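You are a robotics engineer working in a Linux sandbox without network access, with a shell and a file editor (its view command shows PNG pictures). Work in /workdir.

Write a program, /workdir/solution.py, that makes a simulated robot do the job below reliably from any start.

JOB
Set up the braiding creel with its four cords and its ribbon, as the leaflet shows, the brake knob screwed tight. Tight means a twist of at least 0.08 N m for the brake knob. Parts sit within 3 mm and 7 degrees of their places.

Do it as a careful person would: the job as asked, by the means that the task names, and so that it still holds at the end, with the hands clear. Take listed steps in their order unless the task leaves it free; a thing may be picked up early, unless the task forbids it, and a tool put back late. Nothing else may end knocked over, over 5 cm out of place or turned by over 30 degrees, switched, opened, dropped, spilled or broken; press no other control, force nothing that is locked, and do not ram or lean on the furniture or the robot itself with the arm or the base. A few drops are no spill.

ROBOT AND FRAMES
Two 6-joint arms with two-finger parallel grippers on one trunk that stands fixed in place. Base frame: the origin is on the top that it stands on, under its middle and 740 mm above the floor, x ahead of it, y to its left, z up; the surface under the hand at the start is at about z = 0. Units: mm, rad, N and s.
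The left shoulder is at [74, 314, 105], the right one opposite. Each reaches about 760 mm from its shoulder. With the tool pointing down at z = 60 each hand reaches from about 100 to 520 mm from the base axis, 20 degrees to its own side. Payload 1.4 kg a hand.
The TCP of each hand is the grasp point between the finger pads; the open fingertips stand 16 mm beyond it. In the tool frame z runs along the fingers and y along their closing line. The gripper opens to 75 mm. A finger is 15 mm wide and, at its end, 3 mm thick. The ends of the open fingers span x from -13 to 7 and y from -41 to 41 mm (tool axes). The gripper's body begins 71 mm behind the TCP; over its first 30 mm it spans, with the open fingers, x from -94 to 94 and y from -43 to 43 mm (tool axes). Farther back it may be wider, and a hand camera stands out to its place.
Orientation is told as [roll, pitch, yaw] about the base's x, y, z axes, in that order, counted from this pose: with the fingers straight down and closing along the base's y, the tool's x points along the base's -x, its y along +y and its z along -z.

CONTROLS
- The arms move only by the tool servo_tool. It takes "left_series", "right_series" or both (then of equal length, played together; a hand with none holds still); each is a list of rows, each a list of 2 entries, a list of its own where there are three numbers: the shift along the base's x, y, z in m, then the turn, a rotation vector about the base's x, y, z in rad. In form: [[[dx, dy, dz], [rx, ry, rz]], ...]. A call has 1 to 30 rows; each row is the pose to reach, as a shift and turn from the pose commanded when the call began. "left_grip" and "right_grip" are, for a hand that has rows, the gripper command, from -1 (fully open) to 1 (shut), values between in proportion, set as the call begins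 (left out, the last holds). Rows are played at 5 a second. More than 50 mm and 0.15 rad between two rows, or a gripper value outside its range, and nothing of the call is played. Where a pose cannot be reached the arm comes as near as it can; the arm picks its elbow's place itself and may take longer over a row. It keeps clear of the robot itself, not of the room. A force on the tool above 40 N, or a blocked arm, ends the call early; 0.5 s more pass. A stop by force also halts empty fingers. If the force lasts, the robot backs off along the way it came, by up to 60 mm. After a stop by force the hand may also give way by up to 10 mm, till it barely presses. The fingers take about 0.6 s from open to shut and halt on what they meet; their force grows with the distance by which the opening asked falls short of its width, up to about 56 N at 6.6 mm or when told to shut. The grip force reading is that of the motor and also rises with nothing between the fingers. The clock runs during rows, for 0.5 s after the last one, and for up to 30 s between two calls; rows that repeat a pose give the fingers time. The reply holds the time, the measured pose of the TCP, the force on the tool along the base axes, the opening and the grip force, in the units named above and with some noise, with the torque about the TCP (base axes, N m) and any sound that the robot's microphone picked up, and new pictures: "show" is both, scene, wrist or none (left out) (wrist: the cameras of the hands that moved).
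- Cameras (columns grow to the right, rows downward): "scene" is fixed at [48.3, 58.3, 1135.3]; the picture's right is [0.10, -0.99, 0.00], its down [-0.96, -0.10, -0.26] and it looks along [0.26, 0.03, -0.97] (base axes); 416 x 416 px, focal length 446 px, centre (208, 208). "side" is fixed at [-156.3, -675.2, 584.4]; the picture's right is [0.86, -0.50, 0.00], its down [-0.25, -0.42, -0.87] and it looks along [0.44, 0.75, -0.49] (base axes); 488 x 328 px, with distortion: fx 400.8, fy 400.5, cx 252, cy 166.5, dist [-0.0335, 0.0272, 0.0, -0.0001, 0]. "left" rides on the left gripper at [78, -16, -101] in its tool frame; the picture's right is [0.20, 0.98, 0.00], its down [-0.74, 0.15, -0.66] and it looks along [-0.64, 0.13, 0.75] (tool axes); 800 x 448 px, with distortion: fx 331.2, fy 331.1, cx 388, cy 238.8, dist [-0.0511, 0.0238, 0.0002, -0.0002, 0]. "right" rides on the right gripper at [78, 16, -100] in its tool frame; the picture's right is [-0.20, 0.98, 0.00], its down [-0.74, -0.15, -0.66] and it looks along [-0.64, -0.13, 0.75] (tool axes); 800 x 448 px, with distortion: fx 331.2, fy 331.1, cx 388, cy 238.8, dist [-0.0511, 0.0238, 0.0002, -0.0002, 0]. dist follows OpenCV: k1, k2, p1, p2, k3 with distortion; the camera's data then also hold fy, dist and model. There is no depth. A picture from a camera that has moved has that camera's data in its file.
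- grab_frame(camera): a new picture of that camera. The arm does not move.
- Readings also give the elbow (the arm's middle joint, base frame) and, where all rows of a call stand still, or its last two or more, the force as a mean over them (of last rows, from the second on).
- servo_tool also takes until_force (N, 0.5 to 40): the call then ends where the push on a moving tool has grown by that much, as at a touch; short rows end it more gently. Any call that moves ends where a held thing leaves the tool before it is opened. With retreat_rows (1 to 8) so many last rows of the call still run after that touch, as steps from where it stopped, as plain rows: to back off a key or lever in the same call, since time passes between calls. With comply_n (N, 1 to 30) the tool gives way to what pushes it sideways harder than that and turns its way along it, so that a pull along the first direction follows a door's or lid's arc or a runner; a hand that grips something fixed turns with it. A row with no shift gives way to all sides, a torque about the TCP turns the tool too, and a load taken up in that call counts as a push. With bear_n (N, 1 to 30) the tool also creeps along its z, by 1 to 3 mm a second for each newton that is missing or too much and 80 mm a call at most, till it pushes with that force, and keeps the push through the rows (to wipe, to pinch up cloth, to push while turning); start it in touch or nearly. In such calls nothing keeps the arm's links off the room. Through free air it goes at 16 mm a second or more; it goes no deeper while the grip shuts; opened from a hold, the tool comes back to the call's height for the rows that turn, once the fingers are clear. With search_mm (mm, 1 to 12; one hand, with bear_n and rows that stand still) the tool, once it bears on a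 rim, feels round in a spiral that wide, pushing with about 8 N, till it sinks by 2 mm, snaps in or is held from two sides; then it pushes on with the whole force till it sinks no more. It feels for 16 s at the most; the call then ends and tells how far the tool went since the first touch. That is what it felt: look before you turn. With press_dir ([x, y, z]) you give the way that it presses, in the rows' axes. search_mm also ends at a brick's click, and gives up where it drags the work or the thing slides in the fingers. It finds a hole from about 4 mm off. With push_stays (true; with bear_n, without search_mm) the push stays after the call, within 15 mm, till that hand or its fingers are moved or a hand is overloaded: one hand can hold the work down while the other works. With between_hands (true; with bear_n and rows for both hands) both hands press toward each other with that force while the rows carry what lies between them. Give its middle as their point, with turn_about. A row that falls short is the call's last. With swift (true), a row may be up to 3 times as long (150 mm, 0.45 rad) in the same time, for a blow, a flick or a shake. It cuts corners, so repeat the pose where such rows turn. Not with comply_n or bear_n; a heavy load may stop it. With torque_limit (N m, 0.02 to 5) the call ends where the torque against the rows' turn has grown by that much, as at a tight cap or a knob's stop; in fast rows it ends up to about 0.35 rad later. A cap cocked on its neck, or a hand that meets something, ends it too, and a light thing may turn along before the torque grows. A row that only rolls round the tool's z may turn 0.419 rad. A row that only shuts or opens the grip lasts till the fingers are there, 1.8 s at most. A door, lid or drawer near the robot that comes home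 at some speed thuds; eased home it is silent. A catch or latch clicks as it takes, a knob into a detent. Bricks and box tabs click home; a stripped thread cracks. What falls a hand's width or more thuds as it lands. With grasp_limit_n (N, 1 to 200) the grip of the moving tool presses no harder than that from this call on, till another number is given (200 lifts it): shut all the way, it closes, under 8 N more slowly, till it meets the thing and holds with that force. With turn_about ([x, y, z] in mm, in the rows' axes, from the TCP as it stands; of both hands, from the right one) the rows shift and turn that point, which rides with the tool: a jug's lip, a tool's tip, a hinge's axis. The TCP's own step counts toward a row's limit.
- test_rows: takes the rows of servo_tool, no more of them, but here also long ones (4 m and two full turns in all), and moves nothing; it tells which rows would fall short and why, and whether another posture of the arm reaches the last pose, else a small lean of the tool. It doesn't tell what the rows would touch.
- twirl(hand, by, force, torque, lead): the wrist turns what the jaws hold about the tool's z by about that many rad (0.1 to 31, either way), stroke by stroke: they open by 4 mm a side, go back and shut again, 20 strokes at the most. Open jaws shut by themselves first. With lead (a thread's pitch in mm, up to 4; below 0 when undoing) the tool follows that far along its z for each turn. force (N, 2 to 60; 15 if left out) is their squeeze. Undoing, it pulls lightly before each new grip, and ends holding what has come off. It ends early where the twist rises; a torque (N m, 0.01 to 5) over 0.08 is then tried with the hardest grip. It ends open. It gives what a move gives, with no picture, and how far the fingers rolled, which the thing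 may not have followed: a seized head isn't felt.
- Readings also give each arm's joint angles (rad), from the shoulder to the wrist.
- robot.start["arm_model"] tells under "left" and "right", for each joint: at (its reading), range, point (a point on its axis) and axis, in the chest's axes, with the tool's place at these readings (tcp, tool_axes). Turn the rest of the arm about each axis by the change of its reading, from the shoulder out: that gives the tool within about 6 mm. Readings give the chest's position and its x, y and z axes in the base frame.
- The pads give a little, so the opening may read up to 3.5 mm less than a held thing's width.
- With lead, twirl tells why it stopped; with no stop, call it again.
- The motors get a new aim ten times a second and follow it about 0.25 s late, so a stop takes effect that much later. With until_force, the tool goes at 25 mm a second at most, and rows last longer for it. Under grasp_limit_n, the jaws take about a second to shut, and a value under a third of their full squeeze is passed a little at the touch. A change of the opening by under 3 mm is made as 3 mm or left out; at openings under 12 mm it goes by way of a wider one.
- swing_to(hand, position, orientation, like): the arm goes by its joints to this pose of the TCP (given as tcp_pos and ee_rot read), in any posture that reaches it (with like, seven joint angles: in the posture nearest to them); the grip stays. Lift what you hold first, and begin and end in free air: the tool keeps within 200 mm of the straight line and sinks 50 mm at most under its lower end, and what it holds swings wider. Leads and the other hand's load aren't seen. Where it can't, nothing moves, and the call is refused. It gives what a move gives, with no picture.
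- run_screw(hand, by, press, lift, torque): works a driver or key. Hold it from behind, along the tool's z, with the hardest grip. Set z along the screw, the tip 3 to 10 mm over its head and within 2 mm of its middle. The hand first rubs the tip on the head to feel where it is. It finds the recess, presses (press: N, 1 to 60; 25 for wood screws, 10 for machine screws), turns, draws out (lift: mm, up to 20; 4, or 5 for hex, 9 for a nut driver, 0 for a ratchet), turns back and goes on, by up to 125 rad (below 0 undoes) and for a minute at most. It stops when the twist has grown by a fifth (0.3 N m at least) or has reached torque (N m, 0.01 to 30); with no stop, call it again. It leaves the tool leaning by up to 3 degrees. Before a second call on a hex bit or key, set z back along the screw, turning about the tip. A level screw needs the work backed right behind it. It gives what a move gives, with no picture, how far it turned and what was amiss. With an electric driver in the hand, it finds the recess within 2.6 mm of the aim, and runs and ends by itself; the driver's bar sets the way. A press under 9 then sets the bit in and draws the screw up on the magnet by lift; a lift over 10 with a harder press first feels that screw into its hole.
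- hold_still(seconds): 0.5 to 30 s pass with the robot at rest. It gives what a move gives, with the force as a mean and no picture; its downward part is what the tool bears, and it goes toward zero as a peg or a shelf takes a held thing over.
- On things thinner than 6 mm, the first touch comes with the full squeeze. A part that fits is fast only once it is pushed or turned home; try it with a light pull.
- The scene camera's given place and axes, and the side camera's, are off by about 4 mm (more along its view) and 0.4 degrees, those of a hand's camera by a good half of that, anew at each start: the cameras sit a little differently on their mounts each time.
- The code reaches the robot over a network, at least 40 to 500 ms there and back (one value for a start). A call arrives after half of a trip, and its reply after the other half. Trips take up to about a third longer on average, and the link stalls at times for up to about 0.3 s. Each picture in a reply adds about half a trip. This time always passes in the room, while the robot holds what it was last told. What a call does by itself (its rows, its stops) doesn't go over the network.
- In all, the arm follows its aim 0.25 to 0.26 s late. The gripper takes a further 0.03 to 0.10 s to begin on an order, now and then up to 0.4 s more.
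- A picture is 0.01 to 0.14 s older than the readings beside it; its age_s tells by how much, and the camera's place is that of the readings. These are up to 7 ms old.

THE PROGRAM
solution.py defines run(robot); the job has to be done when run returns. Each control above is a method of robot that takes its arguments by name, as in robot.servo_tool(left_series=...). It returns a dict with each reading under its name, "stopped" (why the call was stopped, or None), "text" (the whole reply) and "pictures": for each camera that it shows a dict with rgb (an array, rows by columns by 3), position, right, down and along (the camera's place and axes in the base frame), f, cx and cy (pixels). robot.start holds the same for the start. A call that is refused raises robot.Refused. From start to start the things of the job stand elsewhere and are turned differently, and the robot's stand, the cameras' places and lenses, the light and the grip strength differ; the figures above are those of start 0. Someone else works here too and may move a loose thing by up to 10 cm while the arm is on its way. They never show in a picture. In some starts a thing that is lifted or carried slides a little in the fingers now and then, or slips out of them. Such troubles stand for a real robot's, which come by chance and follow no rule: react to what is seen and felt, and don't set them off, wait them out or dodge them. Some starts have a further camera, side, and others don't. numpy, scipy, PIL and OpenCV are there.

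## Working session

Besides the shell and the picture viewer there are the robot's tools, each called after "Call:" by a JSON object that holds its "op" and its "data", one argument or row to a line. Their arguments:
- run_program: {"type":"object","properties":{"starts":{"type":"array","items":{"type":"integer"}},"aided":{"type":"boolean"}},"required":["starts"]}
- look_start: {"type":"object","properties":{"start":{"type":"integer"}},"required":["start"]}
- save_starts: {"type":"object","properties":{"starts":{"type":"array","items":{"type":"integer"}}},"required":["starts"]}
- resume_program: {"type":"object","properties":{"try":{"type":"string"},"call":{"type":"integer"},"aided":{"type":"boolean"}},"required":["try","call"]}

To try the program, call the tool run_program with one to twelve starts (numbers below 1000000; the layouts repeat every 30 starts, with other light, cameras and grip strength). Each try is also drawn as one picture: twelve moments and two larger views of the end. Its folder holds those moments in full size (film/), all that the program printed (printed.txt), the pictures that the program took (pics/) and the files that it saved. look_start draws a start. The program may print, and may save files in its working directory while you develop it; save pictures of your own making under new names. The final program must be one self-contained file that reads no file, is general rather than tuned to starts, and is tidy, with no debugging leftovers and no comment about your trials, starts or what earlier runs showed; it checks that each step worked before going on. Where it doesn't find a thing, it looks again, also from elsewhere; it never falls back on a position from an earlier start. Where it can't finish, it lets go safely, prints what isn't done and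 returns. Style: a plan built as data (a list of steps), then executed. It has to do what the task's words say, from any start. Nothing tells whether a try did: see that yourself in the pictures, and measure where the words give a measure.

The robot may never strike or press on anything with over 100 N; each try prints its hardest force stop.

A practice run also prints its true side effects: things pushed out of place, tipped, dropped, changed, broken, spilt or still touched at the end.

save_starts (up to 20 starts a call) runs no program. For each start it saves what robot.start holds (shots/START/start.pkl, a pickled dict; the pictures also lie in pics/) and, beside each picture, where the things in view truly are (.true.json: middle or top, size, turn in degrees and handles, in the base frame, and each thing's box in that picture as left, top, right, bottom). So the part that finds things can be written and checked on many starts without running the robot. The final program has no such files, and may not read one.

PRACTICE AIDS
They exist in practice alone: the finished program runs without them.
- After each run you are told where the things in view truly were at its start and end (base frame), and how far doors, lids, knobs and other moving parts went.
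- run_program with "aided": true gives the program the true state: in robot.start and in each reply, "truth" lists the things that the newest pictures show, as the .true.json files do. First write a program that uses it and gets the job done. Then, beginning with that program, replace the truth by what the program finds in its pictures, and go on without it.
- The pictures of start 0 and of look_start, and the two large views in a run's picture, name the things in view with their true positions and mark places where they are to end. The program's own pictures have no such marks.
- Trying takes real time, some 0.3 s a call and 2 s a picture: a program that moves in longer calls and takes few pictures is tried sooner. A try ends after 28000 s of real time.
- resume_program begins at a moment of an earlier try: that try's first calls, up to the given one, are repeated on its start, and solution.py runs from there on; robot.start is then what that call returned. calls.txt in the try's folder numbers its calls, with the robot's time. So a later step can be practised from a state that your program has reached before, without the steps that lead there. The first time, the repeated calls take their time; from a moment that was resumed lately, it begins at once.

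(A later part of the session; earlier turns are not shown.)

```bash
cd /workdir && ls && ls src && wc -l src/* && cat build.sh && cat xc.py
```

```text
ba.py
ba2.py
bak
build.sh
cal.pkl
cal2.pkl
collect.py
collect2.py
dev.py
devtail.py
e1.py
e10.py
e2.py
e3.py
e4.py
e5.py
e6.py
e7.py
e8.py
e9.py
g.pkl
ins.py
last.sh
mk9.py
mkstate.py
montage.py
moved.py
pics
plot.py
replay.py
runs
seg.sh
shots
show.py
solution.py
src
start0
state.py
t1.py
t10.py
t11.py
t12.py
t13.py
t14.py
t15.py
t16.py
t17.py
t18.py
t19.py
t2.py
t20.py
t21.py
t22.py
t23.py
t24.py
t25.py
t26.py
t27.py
t28.py
t29.py
t3.py
t30.py
t31.py
t32.py
t33.py
t34.py
t35.py
t36.py
t37.py
t38.py
t39.py
t4.py
t40.py
t41.py
t42.py
t43.py
t5.py
t6.py
t7.py
t8.py
t9.py
tr.py
tt.py
v
vlib.py
xc.py
xinj.py
xlib.py
a_head.py
b_shapes.py
c_models.py
d_view.py
e_search.py
f_arm.py
g_bench.py
h_plan.py
i_work.py
   91 src/a_head.py
  137 src/b_shapes.py
  146 src/c_models.py
  193 src/d_view.py
  204 src/e_search.py
  245 src/f_arm.py
  117 src/g_bench.py
  263 src/h_plan.py
  374 src/i_work.py
 1770 total
#!/bin/bash
# build.sh            -> final program;  build.sh dev [extra.py ...] -> with logging tail
cd /workdir
if [ -z "$1" ]; then cat src/*.py > solution.py; else shift; cat src/*.py "$@" devtail.py > solution.py; fi
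python -c "compile(open('solution.py').read(),'s','exec')" && wc -l solution.py

HT={'spindle':84,'comb':54,'cord bobbin':50,'ribbon bobbin':18,'brake disc':11,'brake knob':21}
TK={'creel spindle':SPINDLE,'guide comb':COMB,'cord bobbin':BOBBIN,'ribbon bobbin':RIBBON,'brake disc':DISC,'brake knob':KNOB}
K3=np.repeat([1,1e3],3)
def truth_parts(robot,T=None):
    t=[t for t in robot.start['truth'] if t['name']=='creel base'][0]; S=inverse(pose([*t['centre'][:2],0],turn(np.radians(t['yaw'])*Z))); out=[]
    for t in T or robot.start['truth']:
        if t['name'] in TK:
            k=TK[t['name']]; p=Part(k,S@pose(t['centre'],turn(np.radians(t['yaw'])*Z))@pose(-HT[k.name]/2*Z)); p.t=t; out.append(p)
    return out
def showc(c):
    f=lambda T:np.degrees(c.arm.solve(T@inverse(c.grasp),margin=-1)[5]).round()
    return '%s %s t%d p%d r%d/%d c%.1f %s>%s%s'%(c.part.kind.name,c.arm.side[0].upper(),np.degrees(np.arctan2(-c.grasp[0,2],-c.grasp[2,2])).round(),c.width,f(c.source),f(c.goal),c.cost,c.source[:3,3].round().astype(int),c.goal[:3,3].round().astype(int),' seat' if c.seat else '')
def instrument(robot):
    global plan_next
    n=lambda:'#%d'%(len(robot.log)-1)
    def tr(part):
        if not robot.truth: return ''
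        c=[p for p in truth_parts(robot,robot.truth) if p.kind is part.kind]
        if not c: return ''
        p=min(c,key=lambda p:np.linalg.norm(p.middle-part.middle)); return 'err %s tilt %s/%.0f'%((apply(part.T,HT[part.kind.name]/2*Z)-apply(p.T,HT[p.kind.name]/2*Z)).round(1),p.t['tilt'],np.degrees(np.arccos(np.clip(part.axis[2],-1,1))))
    p0=Arm.picture
    def picture(s):
        v=p0(s); v.T0=v.T; v.n=len(robot.log)-1; return v
    Arm.picture=picture
    l0=Bench.look
    def look(s,arm):
        v=l0(s,arm); P(' look',arm.side[0],n(),'' if v.placed else 'UNPLACED',(gap(v.T,v.T0)*K3).round(1),'%.0f/%d'%tuple(v.support(s.fixtures,s.bodies)),('held %.0f/%d '%tuple(v.support([arm.held],s.bodies))+str(arm.held.p.round(1))+tr(arm.held)) if arm.held else ''); return v
    Bench.look=look
    c0=Bench.locate
    def locate(s,part,*a,**k):
        T=part.T; r=c0(s,part,*a,**k); P('  locate',part.kind.name,'%.2f'%r,(gap(part.T,T)*K3).round(1),part.p.round(1),tr(part)); return r
    Bench.locate=locate
    def state(arm,t):
        r=arm.reply; h=arm.side; P('    ',n(),t,'F',r[h+'_contact_force'],'M',r[h+'_moment'],'w',r[h+'_width'],r[h+'_finger_force'],'' if not arm.held else (arm.tool@arm.grasp)[:3,3].round(1))
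    g0=Arm.trace
    def trace(s,Ts,*a,**k):
        try: g0(s,Ts,*a,**k)
        finally: state(s,'%s %s'%('slide' if k.get('press') else 'miss',(gap(s.tool,Ts[-1])*K3).round(1)))
    Arm.trace=trace
    e0=Worker.enter
    def enter(s,arm,T,seat,depth):
        a=len(robot.log)
        try: e0(s,arm,T,seat,depth)
        finally: P('=== entered',n(),seat.kind.name,'calls',len(robot.log)-a,'inject',getattr(s.carry,'inj',np.zeros(3)).round(1))
    Worker.enter=enter
    rg0=Worker.regard
    rng=np.random.default_rng(int(robot.start['left_tcp_pos'][0]*10))
    def regard(s,arm):
        rg0(s,arm); arm.held.T=arm.tool@arm.grasp; P('  regard',arm.held.p.round(1),tr(arm.held))
        if INJECT and s.carry.seat and np.hypot(*(arm.held.p[:2]-s.carry.seat.at))<12 and s.carry.part.kind is not KNOB:
            if not hasattr(s.carry,'inj'): s.carry.inj=rng.choice([-1,1])*rng.uniform(1.8,3.5)*way_level(arm.tool)+rng.uniform(-1.2,1.2)*arm.tool[:3,1]
            arm.grasp=inverse(arm.tool)@pose(s.carry.inj)@arm.tool@arm.grasp
    Worker.regard=regard
    r0=Arm.grip
    def grip(s,*a,**k): r0(s,*a,**k); state(s,'grip')
    Arm.grip=grip
    n0=plan_next
    def plan_next(*a):
        t=_time.process_time(); c=n0(*a); P('=====',n(),showc(c),'%.0fs'%(_time.process_time()-t)); return c
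    s0=Worker.survey
    def survey(s,*a):
        t=_time.process_time(); s0(s,*a); P('===== survey',n(),'%.0fs'%(_time.process_time()-t),'leaflet',s.bench.leaflet.p.round())
        for p in s.bench.loose(): P('   found',p.kind.name,p.p.round(1),p.flat,tr(p))
    Worker.survey=survey
    st0=Worker.strays
    def strays(s,views):
        P('  seated',' '.join('%s %.0f/%d'%(p.kind.name[-6:],*sum(v.support([p],s.bench.bodies) for v in views)) for p in s.bench.parts if p.seat)); return st0(s,views)
    Worker.strays=strays
    le0=Search.leads
    def leads(s,kind,*a,**k):
        r=le0(s,kind,*a,**k); P('  leads',kind.name,len(s.views),' '.join('%.2f%s t%.0f'%(s.credit(p),p.middle.round().astype(int),np.degrees(np.arccos(np.clip(p.axis[2],-1,1)))) for p in r[:kind.count+2])); return r
    Search.leads=leads
    t0=Trouble.__init__
    def tinit(s,*a): t0(s,*a); P('===== TROUBLE',n(),*a)
    Trouble.__init__=tinit
    return state
def main(robot):
    instrument(robot); _run(robot)
ATTEMPTS=5; INJECT=False
```

```bash
cd /workdir && cat src/a_head.py src/b_shapes.py src/c_models.py
```

```text
"""Sets up the braiding creel as its leaflet shows.

The arms' readings are a few degrees off, so every fine move is guided by the hand's camera:
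edge models of the creel, of the parts and of the fingers are fitted to its pictures.
Lengths are in mm, angles in rad, poses are 4 x 4 matrices in the creel's frame:
its origin is on the table under the middle of the base, x runs along the base, z up.
"""
from collections import Counter
from contextlib import suppress
from copy import copy
from dataclasses import dataclass, replace
from functools import cache
from itertools import accumulate, product

import cv2
import numpy as np
from scipy import ndimage
from scipy.spatial import ConvexHull
from scipy.spatial.transform import Rotation

X, Y, Z = np.eye(3)
TOOL_DOWN = np.diag([-1.0, 1.0, -1.0])


class Trouble(Exception):
    """A step did not work out."""


class Stop(Trouble):
    """The robot ended a move early."""


# ---------------------------------------------------------------- poses

def unit(v):
    return v / np.maximum(np.linalg.norm(v, axis=-1, keepdims=True), 1e-9)


def cross(a, b):
    return a[..., [1, 2, 0]] * b[..., [2, 0, 1]] - a[..., [2, 0, 1]] * b[..., [1, 2, 0]]


def turn(rotvec):
    return cv2.Rodrigues(np.asarray(rotvec, float))[0]


def turn_of(R):
    return Rotation.from_matrix(R).as_rotvec()


def turn_onto(a, b):
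    """The shortest turn that takes the direction a to b."""
    return turn(unit(cross(a, b)) * np.arccos(np.clip(a @ b, -1, 1)))


def pose(p=(0, 0, 0), R=np.eye(3)):
    T = np.eye(4)
    T[:3, :3], T[:3, 3] = R, p
    return T


def inverse(T):
    return pose(-T[:3, 3] @ T[:3, :3], T[:3, :3].T)


def apply(T, points):
    return np.asarray(points) @ T[:3, :3].T + T[:3, 3]


def nudged(T, twist):
    """T shifted by twist[:3] and turned about its own origin by twist[3:]."""
    return pose(T[:3, 3] + twist[:3], turn(twist[3:]) @ T[:3, :3])


def gap(T, T0):
    """The twist that nudges T0 to T."""
    return np.r_[T[:3, 3] - T0[:3, 3], turn_of(T[:3, :3] @ T0[:3, :3].T)]


def raised(T, height):
    return pose(height * Z) @ T


def stride(T, T0):
    """The size of a move in mm, a turn counting as its arc at 200 mm."""
    return np.linalg.norm(gap(T, T0) * np.repeat([1, 200], 3))


def leaning(heading, tilt):
    """A tool that points down, its fingers leant by tilt toward the heading."""
    return turn(heading * Z) @ turn(-tilt * Y) @ TOOL_DOWN
# ---------------------------------------------------------------- shapes

def stitches(a, b):
    """Points a millimetre apart from a to b, each followed by the line's direction."""
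    n = max(int(np.linalg.norm(b - a)), 1)
    return np.c_[a + np.outer((np.arange(n) + 0.5) / n, b - a), np.tile(unit(b - a), (n, 1))]


class Shape:
    """Convex solids (for hiding and clearance) and the edges that show in a picture."""

    def __init__(self, swell=-0.2):
        self.solids, self.walls, self.creases, self.swell = [], [], np.zeros((0, 6)), swell
        self.low, self.high = np.full(3, np.inf), np.full(3, -np.inf)
        self.middle, self.reach = np.zeros(3), 0.0

    def enclose(self, corners):
        self.low, self.high = np.minimum(self.low, corners.min(axis=0)), np.maximum(self.high, corners.max(axis=0))
        self.middle, self.reach = (self.low + self.high) / 2, np.linalg.norm(self.high - self.low) / 2
        return self

    def hull(self, corners):
        corners = np.array(corners, float)
        self.solids.append((np.unique(ConvexHull(corners).equations.round(5), axis=0), None))
        return self.enclose(corners)

    def block(self, xs, ys, zs):
        return self.hull([(x, y, z) for x in xs for y in ys for z in zs])

    def line(self, *points):
        points = np.array(points, float)
        self.creases = np.vstack([self.creases, *map(stitches, points[:-1], points[1:])])
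        return self

    def frame(self, xs, ys, z):
        (x0, x1), (y0, y1) = xs, ys
        return self.line((x0, y0, z), (x1, y0, z), (x1, y1, z), (x0, y1, z), (x0, y0, z))

    def ring(self, radius, z, at=(0, 0)):
        a = np.linspace(0, 2 * np.pi, int(2 * np.pi * radius), endpoint=False)
        c, s = np.cos(a), np.sin(a)
        ring = np.c_[at[0] + radius * c, at[1] + radius * s, z + 0 * a, -s, c, 0 * a]
        self.creases = np.vstack([self.creases, ring])
        return self

    def drum(self, radius, z0, z1, at=(0, 0), rims=(0, 1), wall=True):
        self.solids.append((np.array([(0, 0, 1, -z1), (0, 0, -1, z0)], float), (np.array(at), radius)))
        self.enclose(np.array([(at[0] - radius, at[1] - radius, z0), (at[0] + radius, at[1] + radius, z1)]))
        if wall:
            self.walls.append((np.array(at, float), radius, z0, z1))
        for end in rims:
            self.ring(radius, (z0, z1)[end], at)
        return self

    def edges(self, eye, angle):
        """Points along the edges, about that angle apart as seen from the eye, and their tangents."""
        edges = [self.creases]
        for at, radius, z0, z1 in self.walls:
            dx, dy = eye[:2] - at
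            half = np.arccos(min(radius / np.hypot(dx, dy), 1))
            for a in np.arctan2(dy, dx) + np.array([-half, half]):
                xy = at + radius * np.array([np.cos(a), np.sin(a)])
                edges.append(stitches(np.r_[xy, z0], np.r_[xy, z1]))
        edges = np.vstack(edges)
        share = np.minimum(1 / (angle * np.linalg.norm(edges[:, :3] - eye, axis=1)), 1)
        edges = edges[np.diff(np.floor(np.cumsum(share)), prepend=0) > 0]
        return edges[:, :3], edges[:, 3:]

    def hides(self, points, eye, swell):
        """Which points lie behind the solids, these being swollen by that much."""
        rays, hidden = unit(eye - points), np.zeros(len(points), bool)
        near = np.linalg.norm(cross(points - self.middle, rays), axis=1) < self.reach + swell + 1
        if not near.any():
            return hidden
        p, d = points[near], rays[near]
        far = np.linalg.norm(eye - p, axis=1)
        for planes, round_ in self.solids:
            rate = d @ planes[:, :3].T + 1e-9
            t = (swell - p @ planes[:, :3].T - planes[:, 3]) / rate
            enter = np.where(rate < 0, t, 0).max(axis=1)
            leave = np.where(rate > 0, t, far[:, None]).min(axis=1)
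            if round_:
                o, a = p[:, :2] - round_[0], (d[:, :2] ** 2).sum(axis=1) + 1e-9
                b = (o * d[:, :2]).sum(axis=1)
                root = np.sqrt(np.maximum(b * b - a * ((o * o).sum(axis=1) - (round_[1] + swell) ** 2), 0))
                enter, leave = np.maximum(enter, (-b - root) / a), np.minimum(leave, (root - b) / a)
            hidden[near] |= leave > enter + 0.01
        return hidden

    def distance(self, points):
        """The distance of each point from the solids (a little short near corners)."""
        least = np.full(len(points), np.inf)
        for planes, round_ in self.solids:
            out = (points @ planes[:, :3].T + planes[:, 3]).max(axis=1)
            if round_:
                side = np.linalg.norm(points[:, :2] - round_[0], axis=1) - round_[1]
                out = np.where((out > 0) & (side > 0), np.hypot(out, side), np.maximum(out, side))
            least = np.minimum(least, out)
        return least


class Body:
    """A shape at a pose."""

    def __init__(self, shape, T):
        self.shape, self.T = shape, T

    @property
    def p(self):
        return self.T[:3, 3]

    @property
    def axis(self):
        return self.T[:3, 2]

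    @property
    def middle(self):
        return apply(self.T, self.shape.middle)

    def hides(self, points, eye, swell):
        back = inverse(self.T)
        return self.shape.hides(apply(back, points), apply(back, eye), swell)

    def distance(self, points):
        return self.shape.distance(apply(inverse(self.T), points))


def clearance(points, bodies, enough=30.0):
    """The least distance from the points to the bodies, as far as it is under enough."""
    for body in bodies:
        local = apply(inverse(body.T), points)
        local = local[((local > body.shape.low - enough) & (local < body.shape.high + enough)).all(axis=1)]
        if len(local):
            enough = min(enough, body.shape.distance(local).min())
    return enough




# ---------------------------------------------------------------- the creel, its parts and the hand

BOARD_TOP, RACK_TOP, HOLDER_TOP, PLATE_TOP, RAIL_TOP = 9.0, 25.3, 22.9, 33.0, 47.0
BOARD, BLUE = ((-160, 160), (-500, 380)), ((-156.5, 156.5), (-496.3, 376.3))
PLATE, RAIL = ((-139.6, 139.6), (-69.7, 69.7)), ((-61.3, 61.3), (-62.6, -41.4))
RACK, HOLDER = ((20.4, 131), (119.7, 220.4)), ((58.5, 81.7), (-398.7, -271.3))
RACK_HOLES = [(x, y) for x in (40, 110) for y in (140, 200)]
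HOLES = [(112, -12), (66, 40), (-66, 40), (-112, -12)]
POST, SLOT = (0, 15), (0, -52)
COMB_STORE = pose((*np.mean(HOLDER, axis=1), BOARD_TOP), turn(np.pi / 2 * Z))


def board_shape():
    """The work board with the spindles' rack and the comb's holder on it."""
    shape = Shape().block(*BOARD, (-20, BOARD_TOP)).frame(*BLUE, BOARD_TOP)
    for sides, top in ((RACK, RACK_TOP), (HOLDER, HOLDER_TOP)):
        shape.block(*sides, (BOARD_TOP, top)).frame(*sides, top)
    shape.frame(*HOLDER, BOARD_TOP + 0.3)
    for at in RACK_HOLES:
        shape.ring(5.4, RACK_TOP, at)
    return shape


def base_shape():
    """The creel's base: a plate with four holes, a slotted rail and a post with a stud."""
    shape = Shape().block(*PLATE, (BOARD_TOP, PLATE_TOP)).frame(*PLATE, PLATE_TOP)
    for at in HOLES:
        shape.ring(5.3, PLATE_TOP, at)
    shape.block(*RAIL, (PLATE_TOP, RAIL_TOP)).frame(*RAIL, RAIL_TOP)
    shape.frame((-55.2, 55.2), (SLOT[1] - 5.8, SLOT[1] + 5.8), RAIL_TOP)
    shape.drum(11.6, PLATE_TOP, 65, POST, rims=(0,)).drum(17.8, 72, 72.8, POST, rims=(1,), wall=False)
    return shape.drum(4, 73, 111.7, POST, rims=(1,))


def fixtures():
    return [Body(shape, np.eye(4)) for shape in (board_shape(), base_shape())]


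def leaflet_shape():
    """The leaflet, which leans back from its foot, and the room behind it."""
    shape = Shape().hull([(x, y, z) for y in (-210, 210) for x, z in ((0, 0), (0, 5), (150, 262), (190, 0))])
    return shape.line((150, -210, 262), (0, -210, 5), (0, 210, 5), (150, 210, 262))


def comb_shape():
    faces, end = (-3.8, 3.8), 54.8
    shape = Shape().block((-end, end), faces, (0, 35)).frame((-end, end), faces, 0.2)
    for side, y in product((-1, 1), faces):
        shape.line((side * end, y, 0.2), (side * end, y, 35), (side * end, 0, 35))
    for tooth in ((7.8, 20.5), (25.5, 37.7), (43, end)):
        for xs in np.outer((-1, 1), tooth):
            shape.block(xs, faces, (35, 53.8)).frame(xs, faces, 53.8)
            for x, y in product(xs, faces):
                shape.line((x, y, 35), (x, y, 53.8))
    return shape


def turned(*drums, bore=None):
    """A round part: each drum is its radius, its two heights, the rims that show and whether its wall does."""
    shape = Shape()
    for radius, z0, z1, rims, wall in drums:
        shape.drum(radius, z0, z1, rims=rims, wall=wall)
    return shape.ring(bore, shape.high[2]) if bore else shape


@dataclass(eq=False)
class Kind:
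    name: str
    count: int
    shape: Shape
    pinches: tuple      # where it may be pinched, the best first: x, z and its width there
    tint: tuple         # lightness, red over green and green over blue, as logarithms, beside the board's
    rests: tuple        # how it may lie other than upright: its tilt in degrees and the height of its middle

    @property
    def reversible(self):
        return self in (RIBBON, DISC, BOBBIN)


RIBBON = Kind("ribbon bobbin", 1, turned((27.9, 0.3, 1, (1,), False), (25.6, 1, 17, (), True),
                                         (27.9, 17, 17.8, (1,), False), bore=4.8),
              ((0, 8, 56),), (-0.5, 1.35, 0.2), ((20, 16), (50, 27), (90, 28)))
DISC = Kind("brake disc", 1, turned((18.8, 1.1, 10.2, (0, 1), True), bore=4.8),
            ((0, 6, 38),), (-1.1, 0.15, 0.14), ((20, 11), (50, 18), (90, 19)))
KNOB = Kind("brake knob", 1, turned((10.8, 0.2, 7, (0,), True), (15.7, 7, 19, (0,), True),
                                    (13.9, 19, 20.7, (1,), False)),
            ((0, 13, 32),), (-0.1, 0.3, 1.0), ((25, 14), (55, 15), (90, 16), (155, 15), (180, 10.5)))
SPINDLE = Kind("spindle", 4, turned((4.9, 1.5, 16, (0,), True), (11.9, 16, 25.6, (0, 1), True),
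                                    (4.9, 25.6, 82.4, (0,), True), (3.9, 82.4, 83.6, (1,), False)),
               ((0, 62, 10), (0, 46, 10), (0, 20, 24), (0, 3, 10)), (0.15, 0.28, 0.45), ((63, 23), (98, 10)))
BOBBIN = Kind("cord bobbin", 4, turned((22, 0.1, 3.3, (0, 1), False), (21.2, 3.3, 45.6, (), True),
                                       (22, 45.6, 49.4, (0, 1), False), bore=6.2),
              ((0, 33, 44),), (0.15, 0.22, 0.35), ((20, 30), (90, 22)))
COMB = Kind("comb", 1, comb_shape(), ((-31, 28, 8), (0, 28, 8)), (0.15, 0.18, 0.25), ())
KINDS = (COMB, RIBBON, KNOB, DISC, BOBBIN, SPINDLE)


class Part(Body):
    def __init__(self, kind, T):
        super().__init__(kind.shape, T)
        self.kind, self.seat, self.flat = kind, None, True


PINCH = np.array([-2.0, 0, 8])      # the middle of the fingertips' pads in the tool frame
FINGER = np.array([(15, -9, 2.5), (-12, -26, 7.5), (-42, -50, 20), (-62, -94, 26), (-72, -94, 26)])  # z, back, thick
MOUNTS = {side: pose((78.2, -16.2 * sign, -101.3), Rotation.from_matrix(
    [[0.203 * sign, -0.739, -0.643], [0.979, 0.153 * sign, 0.133 * sign], [0, -0.657, 0.754]]).as_matrix())
    for side, sign in (("left", 1), ("right", -1))}


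@cache
def hand_shape(width):
    """The fingers at that opening and the gripper's body, in the tool frame."""
    shape = Shape(swell=2.5).block((-94, 6), (-50, 50), (-85, -60))
    for side in (-1, 1):
        for ends in zip(FINGER, FINGER[1:]):
            shape.hull([(x, side * (width / 2 + y), z)
                        for z, back, thick in ends for x in (back, 6.5) for y in (0, thick)])
    return shape


@cache
def hand_points(width):
    """Points all over the fingers, the gripper's body, its motor and its camera."""
    points = []
    for z in np.arange(15, -62, -6.0):
        back, thick = (np.interp(-z, -FINGER[:, 0], FINGER[:, column]) for column in (1, 2))
        points += [(x, side * (width / 2 + y), z) for x in np.linspace(back, 7, int(3 - back / 10))
                   for y in (0, thick) for side in (-1, 1)]
    points += product(np.linspace(-94, 7, 9), np.linspace(-50, 50, 9), [-60])
    points += product((-94, -44, 7), (-50, 0, 50), [-90])
    points += product((-78, -44, -10), (-32, 0, 32), (-130, -170, -210))
    points += product((70, 86, 102), (-36, -18, 0, 18, 36), (-88, -125))
    points += product((25, 40, 55), (-16, 0, 16), [-115])
    return np.array(points, float)


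def finger_edges(width):
    shape = Shape()
    for side in (-1, 1):
        for line in ([(6.4, 2.4, 14.1), (7.9, 5.4, -9.2)], [(7.9, 5.4, -12.2), (8.7, 20.2, -50)],
                     [(6.4, 2.4, 14.1), (6.4, 0, 14.1), (-5.5, 0, 14.4), (-25.5, 0, -12), (-40.3, 0, -35)]):
            shape.line(*[(x, side * (width / 2 + y), z) for x, y, z in line])
    return shape
```

```bash
cd /workdir && cat src/d_view.py src/e_search.py
```

```text
# ---------------------------------------------------------------- pictures and edge fitting

def blurred(image, sigma):
    return cv2.GaussianBlur(image, (0, 0), sigma)


def sample(image, uv):
    """Bilinear lookup of an array of pixel positions."""
    flat = np.asarray(uv, np.float32).reshape(-1, 2)
    padded = np.pad(flat, ((0, 512 - len(flat) % 512), (0, 0))).reshape(-1, 512, 2)
    got = cv2.remap(image, padded, None, cv2.INTER_LINEAR, borderMode=cv2.BORDER_CONSTANT)
    return got.reshape(-1, *image.shape[2:])[:len(flat)].reshape(*uv.shape[:-1], *image.shape[2:])


class View:
    """A picture with its camera's pose T, and the hand that rides with that camera."""

    def __init__(self, picture):
        axes = np.array([picture["right"], picture["down"], picture["along"]]).T
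        self.T = pose(picture["position"], Rotation.from_matrix(axes).as_matrix())
        self.focal = np.array([picture["f"], picture.get("fy", picture["f"])])
        self.centre = np.array([picture["cx"], picture["cy"]]) - 0.5
        self.dist = np.array(picture.get("dist", np.zeros(5)), float)
        self.size = np.array(picture["rgb"].shape[1::-1])
        self.riders, self.placed = [], False
        self.rgb = rgb = blurred(picture["rgb"].astype(np.float32), 0.8)
        r, g, b = cv2.split(rgb)
        colours = cv2.merge([(r + g + b) / 3, r - b, g - (r + b) / 2])
        self.slopes = np.dstack([cv2.Sobel(colours, -1, *d, scale=1 / 8) for d in ((1, 0), (0, 1))])
        self.slopes /= blurred(rgb.max(axis=2), 4)[..., None] + 25
        r, g, b = cv2.split(np.log(rgb + 10))
        self.tints = cv2.merge([(r + g + b) / 3, r - g, g - b])

    @property
    def p(self):
        return self.T[:3, 3]

    def project(self, points):
        v = (points - self.p) @ self.T[:3, :3]
        xy = np.clip(v[..., :2] / np.maximum(v[..., 2:], 1), -3, 3)
        x, y = xy[..., :1], xy[..., 1:]
        k1, k2, p1, p2, k3 = self.dist
        r2 = x * x + y * y
        bent = xy * (1 + r2 * (k1 + r2 * (k2 + r2 * k3)) + 2 * p1 * y + 2 * p2 * x) + r2 * [p2, p1]
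        return bent * self.focal + self.centre

    def rays(self, uv):
        """The directions of these pixels in the camera's frame."""
        xy = cv2.undistortPoints(((uv - self.centre) / self.focal)[:, None], np.eye(3), self.dist)[:, 0]
        return unit(np.c_[xy, np.ones(len(xy))])

    def inside(self, uv, border=3):
        return ((uv > border) & (uv < self.size - 1 - border)).all(axis=-1)

    def sees(self, points, others, own=None):
        """Which points are in the picture and behind none of the bodies, nor behind the hand."""
        seen = self.inside(self.project(points))
        covers = [(b, -0.2 if b is own else b.shape.swell) for b in others]
        covers += [(Body(shape, self.T @ T), shape.swell) for shape, T in self.riders]
        for body, swell in covers:
            if seen.any():
                seen[seen] = ~body.hides(points[seen], self.p, swell)
        return seen

    def outline(self, body, others=(), pixels=4.0):
        """The body's visible edge points, their pixels and the edges' normals in the picture."""
        points, tangents = body.shape.edges(apply(inverse(body.T), self.p), pixels / self.focal[0])
        points, tangents = apply(body.T, points), tangents @ body.T[:3, :3].T
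        seen = self.sees(points, [body] + [b for b in others if b is not body], body)
        points, uv = points[seen], self.project(points[seen])
        along = unit(self.project(points + 0.2 * tangents[seen]) - uv)
        return points, uv, along[:, ::-1] * [1, -1]

    def strength(self, uv, normals):
        """How strongly the colour changes across the normals rather than along the edges."""
        g = sample(self.slopes, uv)
        nx, ny = normals[..., :1], normals[..., 1:]
        across = np.linalg.norm(g[..., :3] * nx + g[..., 3:] * ny, axis=-1)
        along = np.linalg.norm(g[..., :3] * ny - g[..., 3:] * nx, axis=-1)
        return np.maximum(across - 0.7 * along, 0)

    def crossings(self, uv, normals, span):
        """The edges met within span pixels along each normal: their offsets and weights."""
        steps = np.arange(-span, span + 0.1, 0.5)
        s = self.strength(uv[:, None] + steps[:, None] * normals[:, None], normals[:, None])
        left, mid, right = s[:, :-2], s[:, 1:-1], s[:, 2:]
        offsets = steps[1:-1] + 0.25 * (right - left) / np.maximum(2 * mid - left - right, 1e-6)
        weights = np.where((mid > left) & (mid >= right), mid ** 2 / (mid ** 2 + 0.03 ** 2), 0)
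        weights *= np.sqrt(mid / (mid.max(axis=1, keepdims=True) + 1e-6))
        best = np.argsort(-weights, axis=1)[:, :5]
        return np.take_along_axis(offsets, best, 1), np.take_along_axis(weights, best, 1)

    def support(self, bodies, others):
        """How many of the bodies' visible edge points the picture bears out, and how many there are."""
        borne = count = 0
        for body in bodies:
            _, uv, normals = self.outline(body, others)
            if len(uv):
                offsets, weights = self.crossings(uv, normals, 3)
                borne, count = borne + (weights * (np.abs(offsets) < 1.5)).max(axis=1).sum(), count + len(uv)
        return np.array([borne, count])

    def share(self, body, others):
        """The share of a body's visible edges that the picture bears out."""
        borne, count = self.support([body], others)
        return borne / (count + 5)


def firmness(mm, rad):
    """The information matrix of a pose that is known to these standard deviations."""
    return np.diag(1 / np.r_[np.broadcast_to(mm, 3), np.broadcast_to(rad, 3)] ** 2)


def fit(pairs, free, others=(), blurs=(6, 3, 1.5, 0.8), guesses=()):
    """Moves the free views and bodies until the edges of each (view, body) pair lie on the picture's.

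    free maps each of them to the firmness of its present pose; guesses may pair some of them
    with another pose to search from. Returns their covariances.
    """
    slot = {m: slice(6 * i, 6 * i + 6) for i, m in enumerate(free)}
    start = {m: m.T for m in free}
    prior = np.zeros((6 * len(free),) * 2)
    for m in free:
        prior[slot[m], slot[m]] = free[m]
    for m, T in guesses:
        m.T = T
    normal = prior
    for blur in blurs:
        rows, offsets, weights = [], [], []
        for view, body in pairs:
            points, uv, normals = view.outline(body, others)
            if len(points) == 0:
                continue
            pull = np.stack([((view.project(points + 0.1 * e) - uv) * normals).sum(axis=1) / 0.1
                             for e in (X, Y, Z)], axis=1)
            row = np.zeros((len(points), len(prior)))
            for m, sign in ((body, 1), (view, -1)):
                if m in free:
                    row[:, slot[m]] = sign * np.c_[pull, cross(points - m.p, pull)]
            found = view.crossings(uv, normals, np.ceil(2.5 * blur + 1))
            rows.append(row), offsets.append(found[0]), weights.append(found[1])
        if not rows:
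            break
        rows, offsets, weights = np.vstack(rows), np.vstack(offsets), np.vstack(weights)
        moved = np.concatenate([gap(m.T, start[m]) for m in free])
        step = np.zeros(len(prior))
        for _ in range(8):
            like = weights * np.exp(-0.5 * ((offsets - (rows @ step)[:, None]) / blur) ** 2)
            like /= (like.sum(axis=1, keepdims=True) + 0.15) * (blur + 0.4) ** 2
            normal = prior + rows.T @ (rows * like.sum(axis=1)[:, None])
            step = np.linalg.solve(normal, rows.T @ (like * offsets).sum(axis=1) - prior @ moved)
        for m in free:
            m.T = nudged(m.T, step[slot[m]])
    spread = np.linalg.inv(normal)
    return {m: spread[slot[m], slot[m]] for m in free}




def match_board(view, spread, seed=0):
    """The camera pose, within that covariance of the view's, that best explains the board's blue."""
    eye, cell, origin = view.p, 4.0, (100, 165)
    face = np.zeros((300, 200), np.float32)

    def paint(xs, ys, heights, value):
        corners = np.array([(x, y, z) for x in xs for y in ys for z in heights], float)
        flat = eye[:2] + (corners - eye)[:, :2] * ((BOARD_TOP - eye[2]) / (corners[:, 2:] - eye[2]))
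        cv2.fillConvexPoly(face, cv2.convexHull((flat / cell + origin).round().astype(np.int32)), value)

    paint(*BLUE, [BOARD_TOP], 1)
    paint(*PLATE, [BOARD_TOP, PLATE_TOP], 0)
    paint(*RACK, [BOARD_TOP, RACK_TOP], 0)
    step = view.size[0] // 80
    uv = np.mgrid[4:view.size[0] - 4:step, 4:view.size[1] - 4:step].reshape(2, -1).T.astype(float)
    rays = view.rays(uv)
    clear = view.sees(apply(view.T, 160 * rays), [])
    rays = rays[clear].astype(np.float32)
    blue = -sample(cv2.blur(view.tints, (step, step)), uv[clear])[:, 1:].sum(axis=1)
    blue = np.tanh((blue - np.mean(np.percentile(blue, (25, 93)))) / 0.2)
    root, rng = np.linalg.cholesky(spread), np.random.default_rng(seed)
    mean, scatter = np.zeros(6), 2 * np.eye(6)
    for blur in np.geomspace(8, 1.2, 18):
        pattern = blurred(face, blur) - blurred(face, 8 + 2 * blur)
        draws = rng.multivariate_normal(mean, scatter, 200)
        cameras = np.array([nudged(view.T, root @ d) for d in draws], np.float32)
        ways, eyes = rays @ cameras[:, :3, :3].transpose(0, 2, 1), cameras[:, None, :3, 3]
        hits = eyes[..., :2] + ways[..., :2] * (BOARD_TOP - eyes[..., 2:]) / np.minimum(ways[..., 2:], -1e-3)
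        expected = sample(pattern, hits / cell + origin)
        scores = (expected * blue).sum(axis=1) / (np.linalg.norm(expected, axis=1) + 1)
        best = draws[np.argsort(0.002 * scores.max() * (draws ** 2).sum(axis=1) - scores)[:25]]
        scatter = 0.3 * scatter + 0.7 * (best - mean).T @ (best - mean) / len(best)
        mean = best.mean(axis=0)
    return nudged(view.T, root @ mean)
# ---------------------------------------------------------------- searching pictures for parts

TABLE = ((-230, 240), (-570, 500))
RESTING = firmness((5, 5, 0.2), (0.002, 0.002, 0.05))


def ground(xy):
    """The height of what a loose part would rest on at these places."""
    height = np.zeros(len(xy))
    for sides, top in ((BOARD, BOARD_TOP), (RACK, RACK_TOP), (PLATE, PLATE_TOP)):
        low, high = np.transpose(sides)
        height[((xy > low) & (xy < high)).all(axis=1)] = top
    return height


def flipped(kind, T):
    """The pose with the part's ends exchanged."""
    return T @ pose(2 * kind.shape.middle, turn(np.pi * X))


def apart(kind, T, other):
    """How far apart the ends of a part are at two poses."""
    ends = kind.shape.middle + np.outer((-0.5, 0.5), (X if kind is COMB else Z) * (kind.shape.high - kind.shape.low))
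    a, b = apply(T, ends), apply(other, ends)
    return min(np.abs(a - b).max(), np.abs(a - b[::-1]).max() if kind.reversible or kind is COMB else np.inf)


def lying(kind, xy, azimuth):
    """The pose of a round part on its side, its thickest place over xy."""
    way, radius = np.array([np.cos(azimuth), np.sin(azimuth)]), kind.shape.high[0]
    under, under_tip = ground(np.array([xy, xy + 57 * way]))
    thickest, slope = (25, (under + radius - under_tip - 4.9) / 57.5) if kind is SPINDLE else (kind.shape.middle[2], 0)
    return pose((*xy, under + radius), turn(azimuth * Z) @ turn((np.pi / 2 + slope) * Y)) @ pose(-thickest * Z)


def resting_poses(part):
    """The poses near the part's own in which it stands or lies flat on something."""
    kind, xy = part.kind, part.middle[:2]
    if abs(part.axis[2]) < 0.6 and kind is not COMB:
        xy = apply(part.T, 25 * Z)[:2] if kind is SPINDLE else xy
        poses = [lying(kind, xy, np.arctan2(part.axis[1], part.axis[0]))]
        if kind is SPINDLE:
            return poses
    else:
        poses = []
    heights = {ground(xy[None])[0]} | {z for z in (0, BOARD_TOP) if abs(part.p[2] - z) < 4}
    poses += [pose((*xy, z), turn(np.arctan2(part.T[1, 0], part.T[0, 0]) * Z)) for z in heights]
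    return poses + [flipped(KNOB, T) for T in poses if kind is KNOB]


@cache
def templates(kind):
    """For each 10 degrees from its axis, points and tangents of the edges that show of a part, about its middle."""
    shape, found = kind.shape, []
    for angle in np.radians(np.arange(0, 181, 10)):
        eye = shape.middle + 350 * np.array([0.001, np.sin(angle), np.cos(angle)])
        points, tangents = shape.edges(eye, 0.002)
        length = np.linalg.norm(cross(tangents, unit(eye - points)), axis=1)
        length *= ~shape.hides(points, eye, -0.2) & ((kind is not COMB) | (points[:, 2] > 34))
        picks = np.searchsorted(np.cumsum(length), (np.arange(40) + 0.5) / 40 * length.sum())
        found.append(np.vstack([points[picks] - shape.middle, tangents[picks]]))
    return np.array(found, np.float32)


def core(kind):
    """Points well inside a part, about its middle."""
    if kind is SPINDLE:
        return np.outer((-25, -10, 10, 25), Z)
    if kind is COMB:
        return np.outer((-49, -14, 14, 49), X) + 10 * Z
    return 0.6 * kind.shape.high[0] * np.array([X, Y, -X, -Y])


class Search:
    """Rates many poses of a part at once by those edges and colours that nothing known explains."""

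    def __init__(self, views, known):
        self.views, self.known, self.grain, self.open = views, [], {}, {}
        for view in views:
            gx, gy = view.slopes[..., :3], view.slopes[..., 3:]
            grain = np.dstack([(gx * gx - gy * gy).sum(axis=2), 2 * (gx * gy).sum(axis=2)])
            self.grain[view] = grain / (blurred((view.slopes ** 2).sum(axis=2), 2.5)[..., None] + 0.015 ** 2)
            uv = np.mgrid[2:view.size[0]:4, 2:view.size[1]:4].T.astype(float)
            clear = view.sees(apply(view.T, 160 * view.rays(uv.reshape(-1, 2))), []).reshape(uv.shape[:2])
            self.open[view] = cv2.resize(clear.astype(np.float32), tuple(view.size))
        for body in known:
            self.explain(body)

    def explain(self, body):
        self.known.append(body)
        for view, mask in self.open.items():
            uv = view.outline(body, self.known, 1.5)[1].round().astype(np.int32)
            for spot in uv.tolist():
                cv2.circle(mask, spot, 2, 0, -1)
            if isinstance(body, Part) and len(uv) > 2:
                cv2.fillConvexPoly(mask, cv2.convexHull(uv), 0)

    def layers(self, kind, blur):
        """For each view an image of how well the colours suit the kind and one of the edges, each with its mask."""
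        tint, layers = np.array(kind.tint, np.float32), []
        spread = np.r_[0.7, 0.09 + 0.15 * tint[1:]].astype(np.float32)
        for view, mask in self.open.items():
            like = np.exp(-0.5 * (((view.tints - tint) / spread) ** 2).sum(axis=2))
            edges = blurred(self.grain[view] * mask[..., None], blur) * (0.3 + 0.3 * blur)
            layers.append((view, np.dstack([like * mask, mask]), np.dstack([edges, mask])))
        return layers

    @staticmethod
    def rate(kind, layers, middles, frames):
        """A mark from 0 to about 1 for each place of the part's middle; a frame's rows are the part's axes."""
        total, weight = np.zeros(len(middles)), np.full(len(middles), 0.5)
        for view, likeness, edges in layers:
            centre = view.project(middles)
            seen = np.flatnonzero(view.inside(centre))
            way, R = view.p - middles[seen], frames[seen]
            R[:, 0] = unit(R[:, 0] * (way * R[:, 1]).sum(axis=1)[:, None] if kind is COMB else cross(way, R[:, 2]))
            R[:, 1] = cross(R[:, 2], R[:, 0])
            angles = np.degrees(np.arccos(np.clip((unit(way) * R[:, 2]).sum(axis=1), -1, 1)))
            centre = centre[seen, None].astype(np.float32)
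            to_pixels = (view.project(middles[seen, None] + R) - centre).astype(np.float32)
            colour = sample(likeness, centre + core(kind) @ to_pixels).sum(axis=1)
            marks = templates(kind)[(angles / 10).round().astype(int)] @ to_pixels
            got, u, v = sample(edges, centre + marks[:, :40]), marks[:, 40:, 0], marks[:, 40:, 1]
            agreement = (got[..., 0] * (v * v - u * u) - got[..., 1] * 2 * u * v) / (u * u + v * v + 1e-6)
            worth = np.minimum(view.focal[0] / np.linalg.norm(way, axis=1), 1) ** 2
            total[seen] += worth * agreement.mean(axis=1) * (colour[:, 0] + 0.05) / (colour[:, 1] + 0.15)
            weight[seen] += worth * got[..., 2].mean(axis=1)
        return total / weight

    def scan(self, kind, area):
        """The best few of a grid of resting poses, as middles and frames."""
        xy = np.mgrid[slice(*area[0], 5.0), slice(*area[1], 5.0)].reshape(2, -1).T
        layers, found, kept = self.layers(kind, 2.5), [], []
        for tilt, height in ((0, kind.shape.middle[2]), *kind.rests):
            places = np.c_[xy, ground(xy) + height]
            if kind is SPINDLE and tilt == 0:
                places = np.vstack([places, np.c_[RACK_HOLES + HOLES, [52] * 4 + [59] * 4]])
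            sums = sum(sample(blurred(likeness, 1.5), view.project(places)) for view, likeness, _ in layers)
            places = places[sums[:, 0] > 0.3 * sums[:, 1] + 0.1]
            step = 15 if kind is COMB else 360 if tilt % 180 == 0 else 15 if kind is SPINDLE else 45
            for azimuth in np.radians(np.arange(0, 180 if kind is COMB else 360, step)):
                R = (turn(azimuth * Z) @ turn(np.radians(tilt) * X)).T
                marks = self.rate(kind, layers, places, np.tile(R, (len(places), 1, 1)))
                found += [(marks[i], places[i], R) for i in np.argsort(-marks)[:200]]
        for _, place, R in sorted(found, key=lambda f: -f[0]):
            if len(kept) < 60 and all(np.linalg.norm(place - p) + 15 * np.linalg.norm(R - Q) > 14 for p, Q in kept):
                kept.append((place, R))
        return kept

    def candidates(self, kind, area):
        """The likeliest poses of such a part within the area, the best first."""
        kept, rng = self.scan(kind, area), np.random.default_rng(0)
        if not kept:
            return []
        middles, frames = map(np.array, zip(*kept))
        for blur in (2.5, 1.2):
            layers = self.layers(kind, blur)
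            for size in blur * np.geomspace(1.2, 0.4, 5):
                steps = np.vstack([np.zeros(6), size * rng.normal(size=(29, 6))])
                places = middles + steps[:, None, :3]
                turns = frames @ Rotation.from_rotvec(steps[:, 3:] / kind.shape.reach).as_matrix()[:, None]
                marks = self.rate(kind, layers, places.reshape(-1, 3), turns.reshape(-1, 3, 3)).reshape(30, -1)
                marks -= places[..., 2] < np.abs(turns[..., 2, 2]) * kind.shape.middle[2]
                best = marks.argmax(axis=0), np.arange(len(middles))
                middles, frames, marks = places[best], turns[best], marks[best]
        return [pose(middles[i], frames[i].T) @ pose(-kind.shape.middle) for i in np.argsort(-marks) if marks[i] > 0.06]

    def credit(self, part):
        """The share of the part's edges that the views bear out; none where it would be inside something."""
        borne, count = sum(view.support([part], self.known) for view in self.views)
        return borne / (count + 20) * (clearance(apply(part.T, core(part.kind) + part.shape.middle), self.known) > 1)

    def fitted(self, kind, T, firm):
        part = Part(kind, T)
        fit([(view, part) for view in self.views], {part: firm}, self.known, (3, 2, 1.2, 0.8))
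        return part

    def sunk(self, part):
        """How far the part would reach into the table or into something known."""
        points = apply(part.T, part.shape.creases[::3, :3])
        return -min(clearance(points, self.known, 0), points[:, 2].min())

    def settled(self, kind, T):
        """The part near T: resting flat, unless another pose fits clearly better."""
        free = self.fitted(kind, T, firmness(4, 0.15))
        options = [free] + [self.fitted(kind, T, RESTING) for T in resting_poses(free)]
        doubts = [0.08 + 0.15 * (free.axis[2] > 0.975) + 0.03 * max(self.sunk(free) - 3, 0)] + [0] * len(options)
        part = options[np.argmax([self.credit(p) - d - 0.05 * (p.axis[2] < 0.9) for p, d in zip(options, doubts)])]
        part.flat = part is not free
        if part.axis[2] < -0.1 and kind.reversible:
            part.T = flipped(kind, part.T)
        return part

    def leads(self, kind, count, area=TABLE, likely=()):
        """That many finds that may be such a part, and those at the likely poses, the best first."""
        leads = [self.fitted(kind, T, firmness((1, 1, 3), 0.01)) for T in likely]
        tried = [lead.T for lead in leads if self.credit(lead) > 0.55]
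        for T in self.candidates(kind, area):
            if len(tried) < count and all(apart(kind, T, other) > 15 for other in tried):
                tried.append(T)
                leads.append(self.settled(kind, T))
        return sorted(leads, key=self.credit, reverse=True)
```

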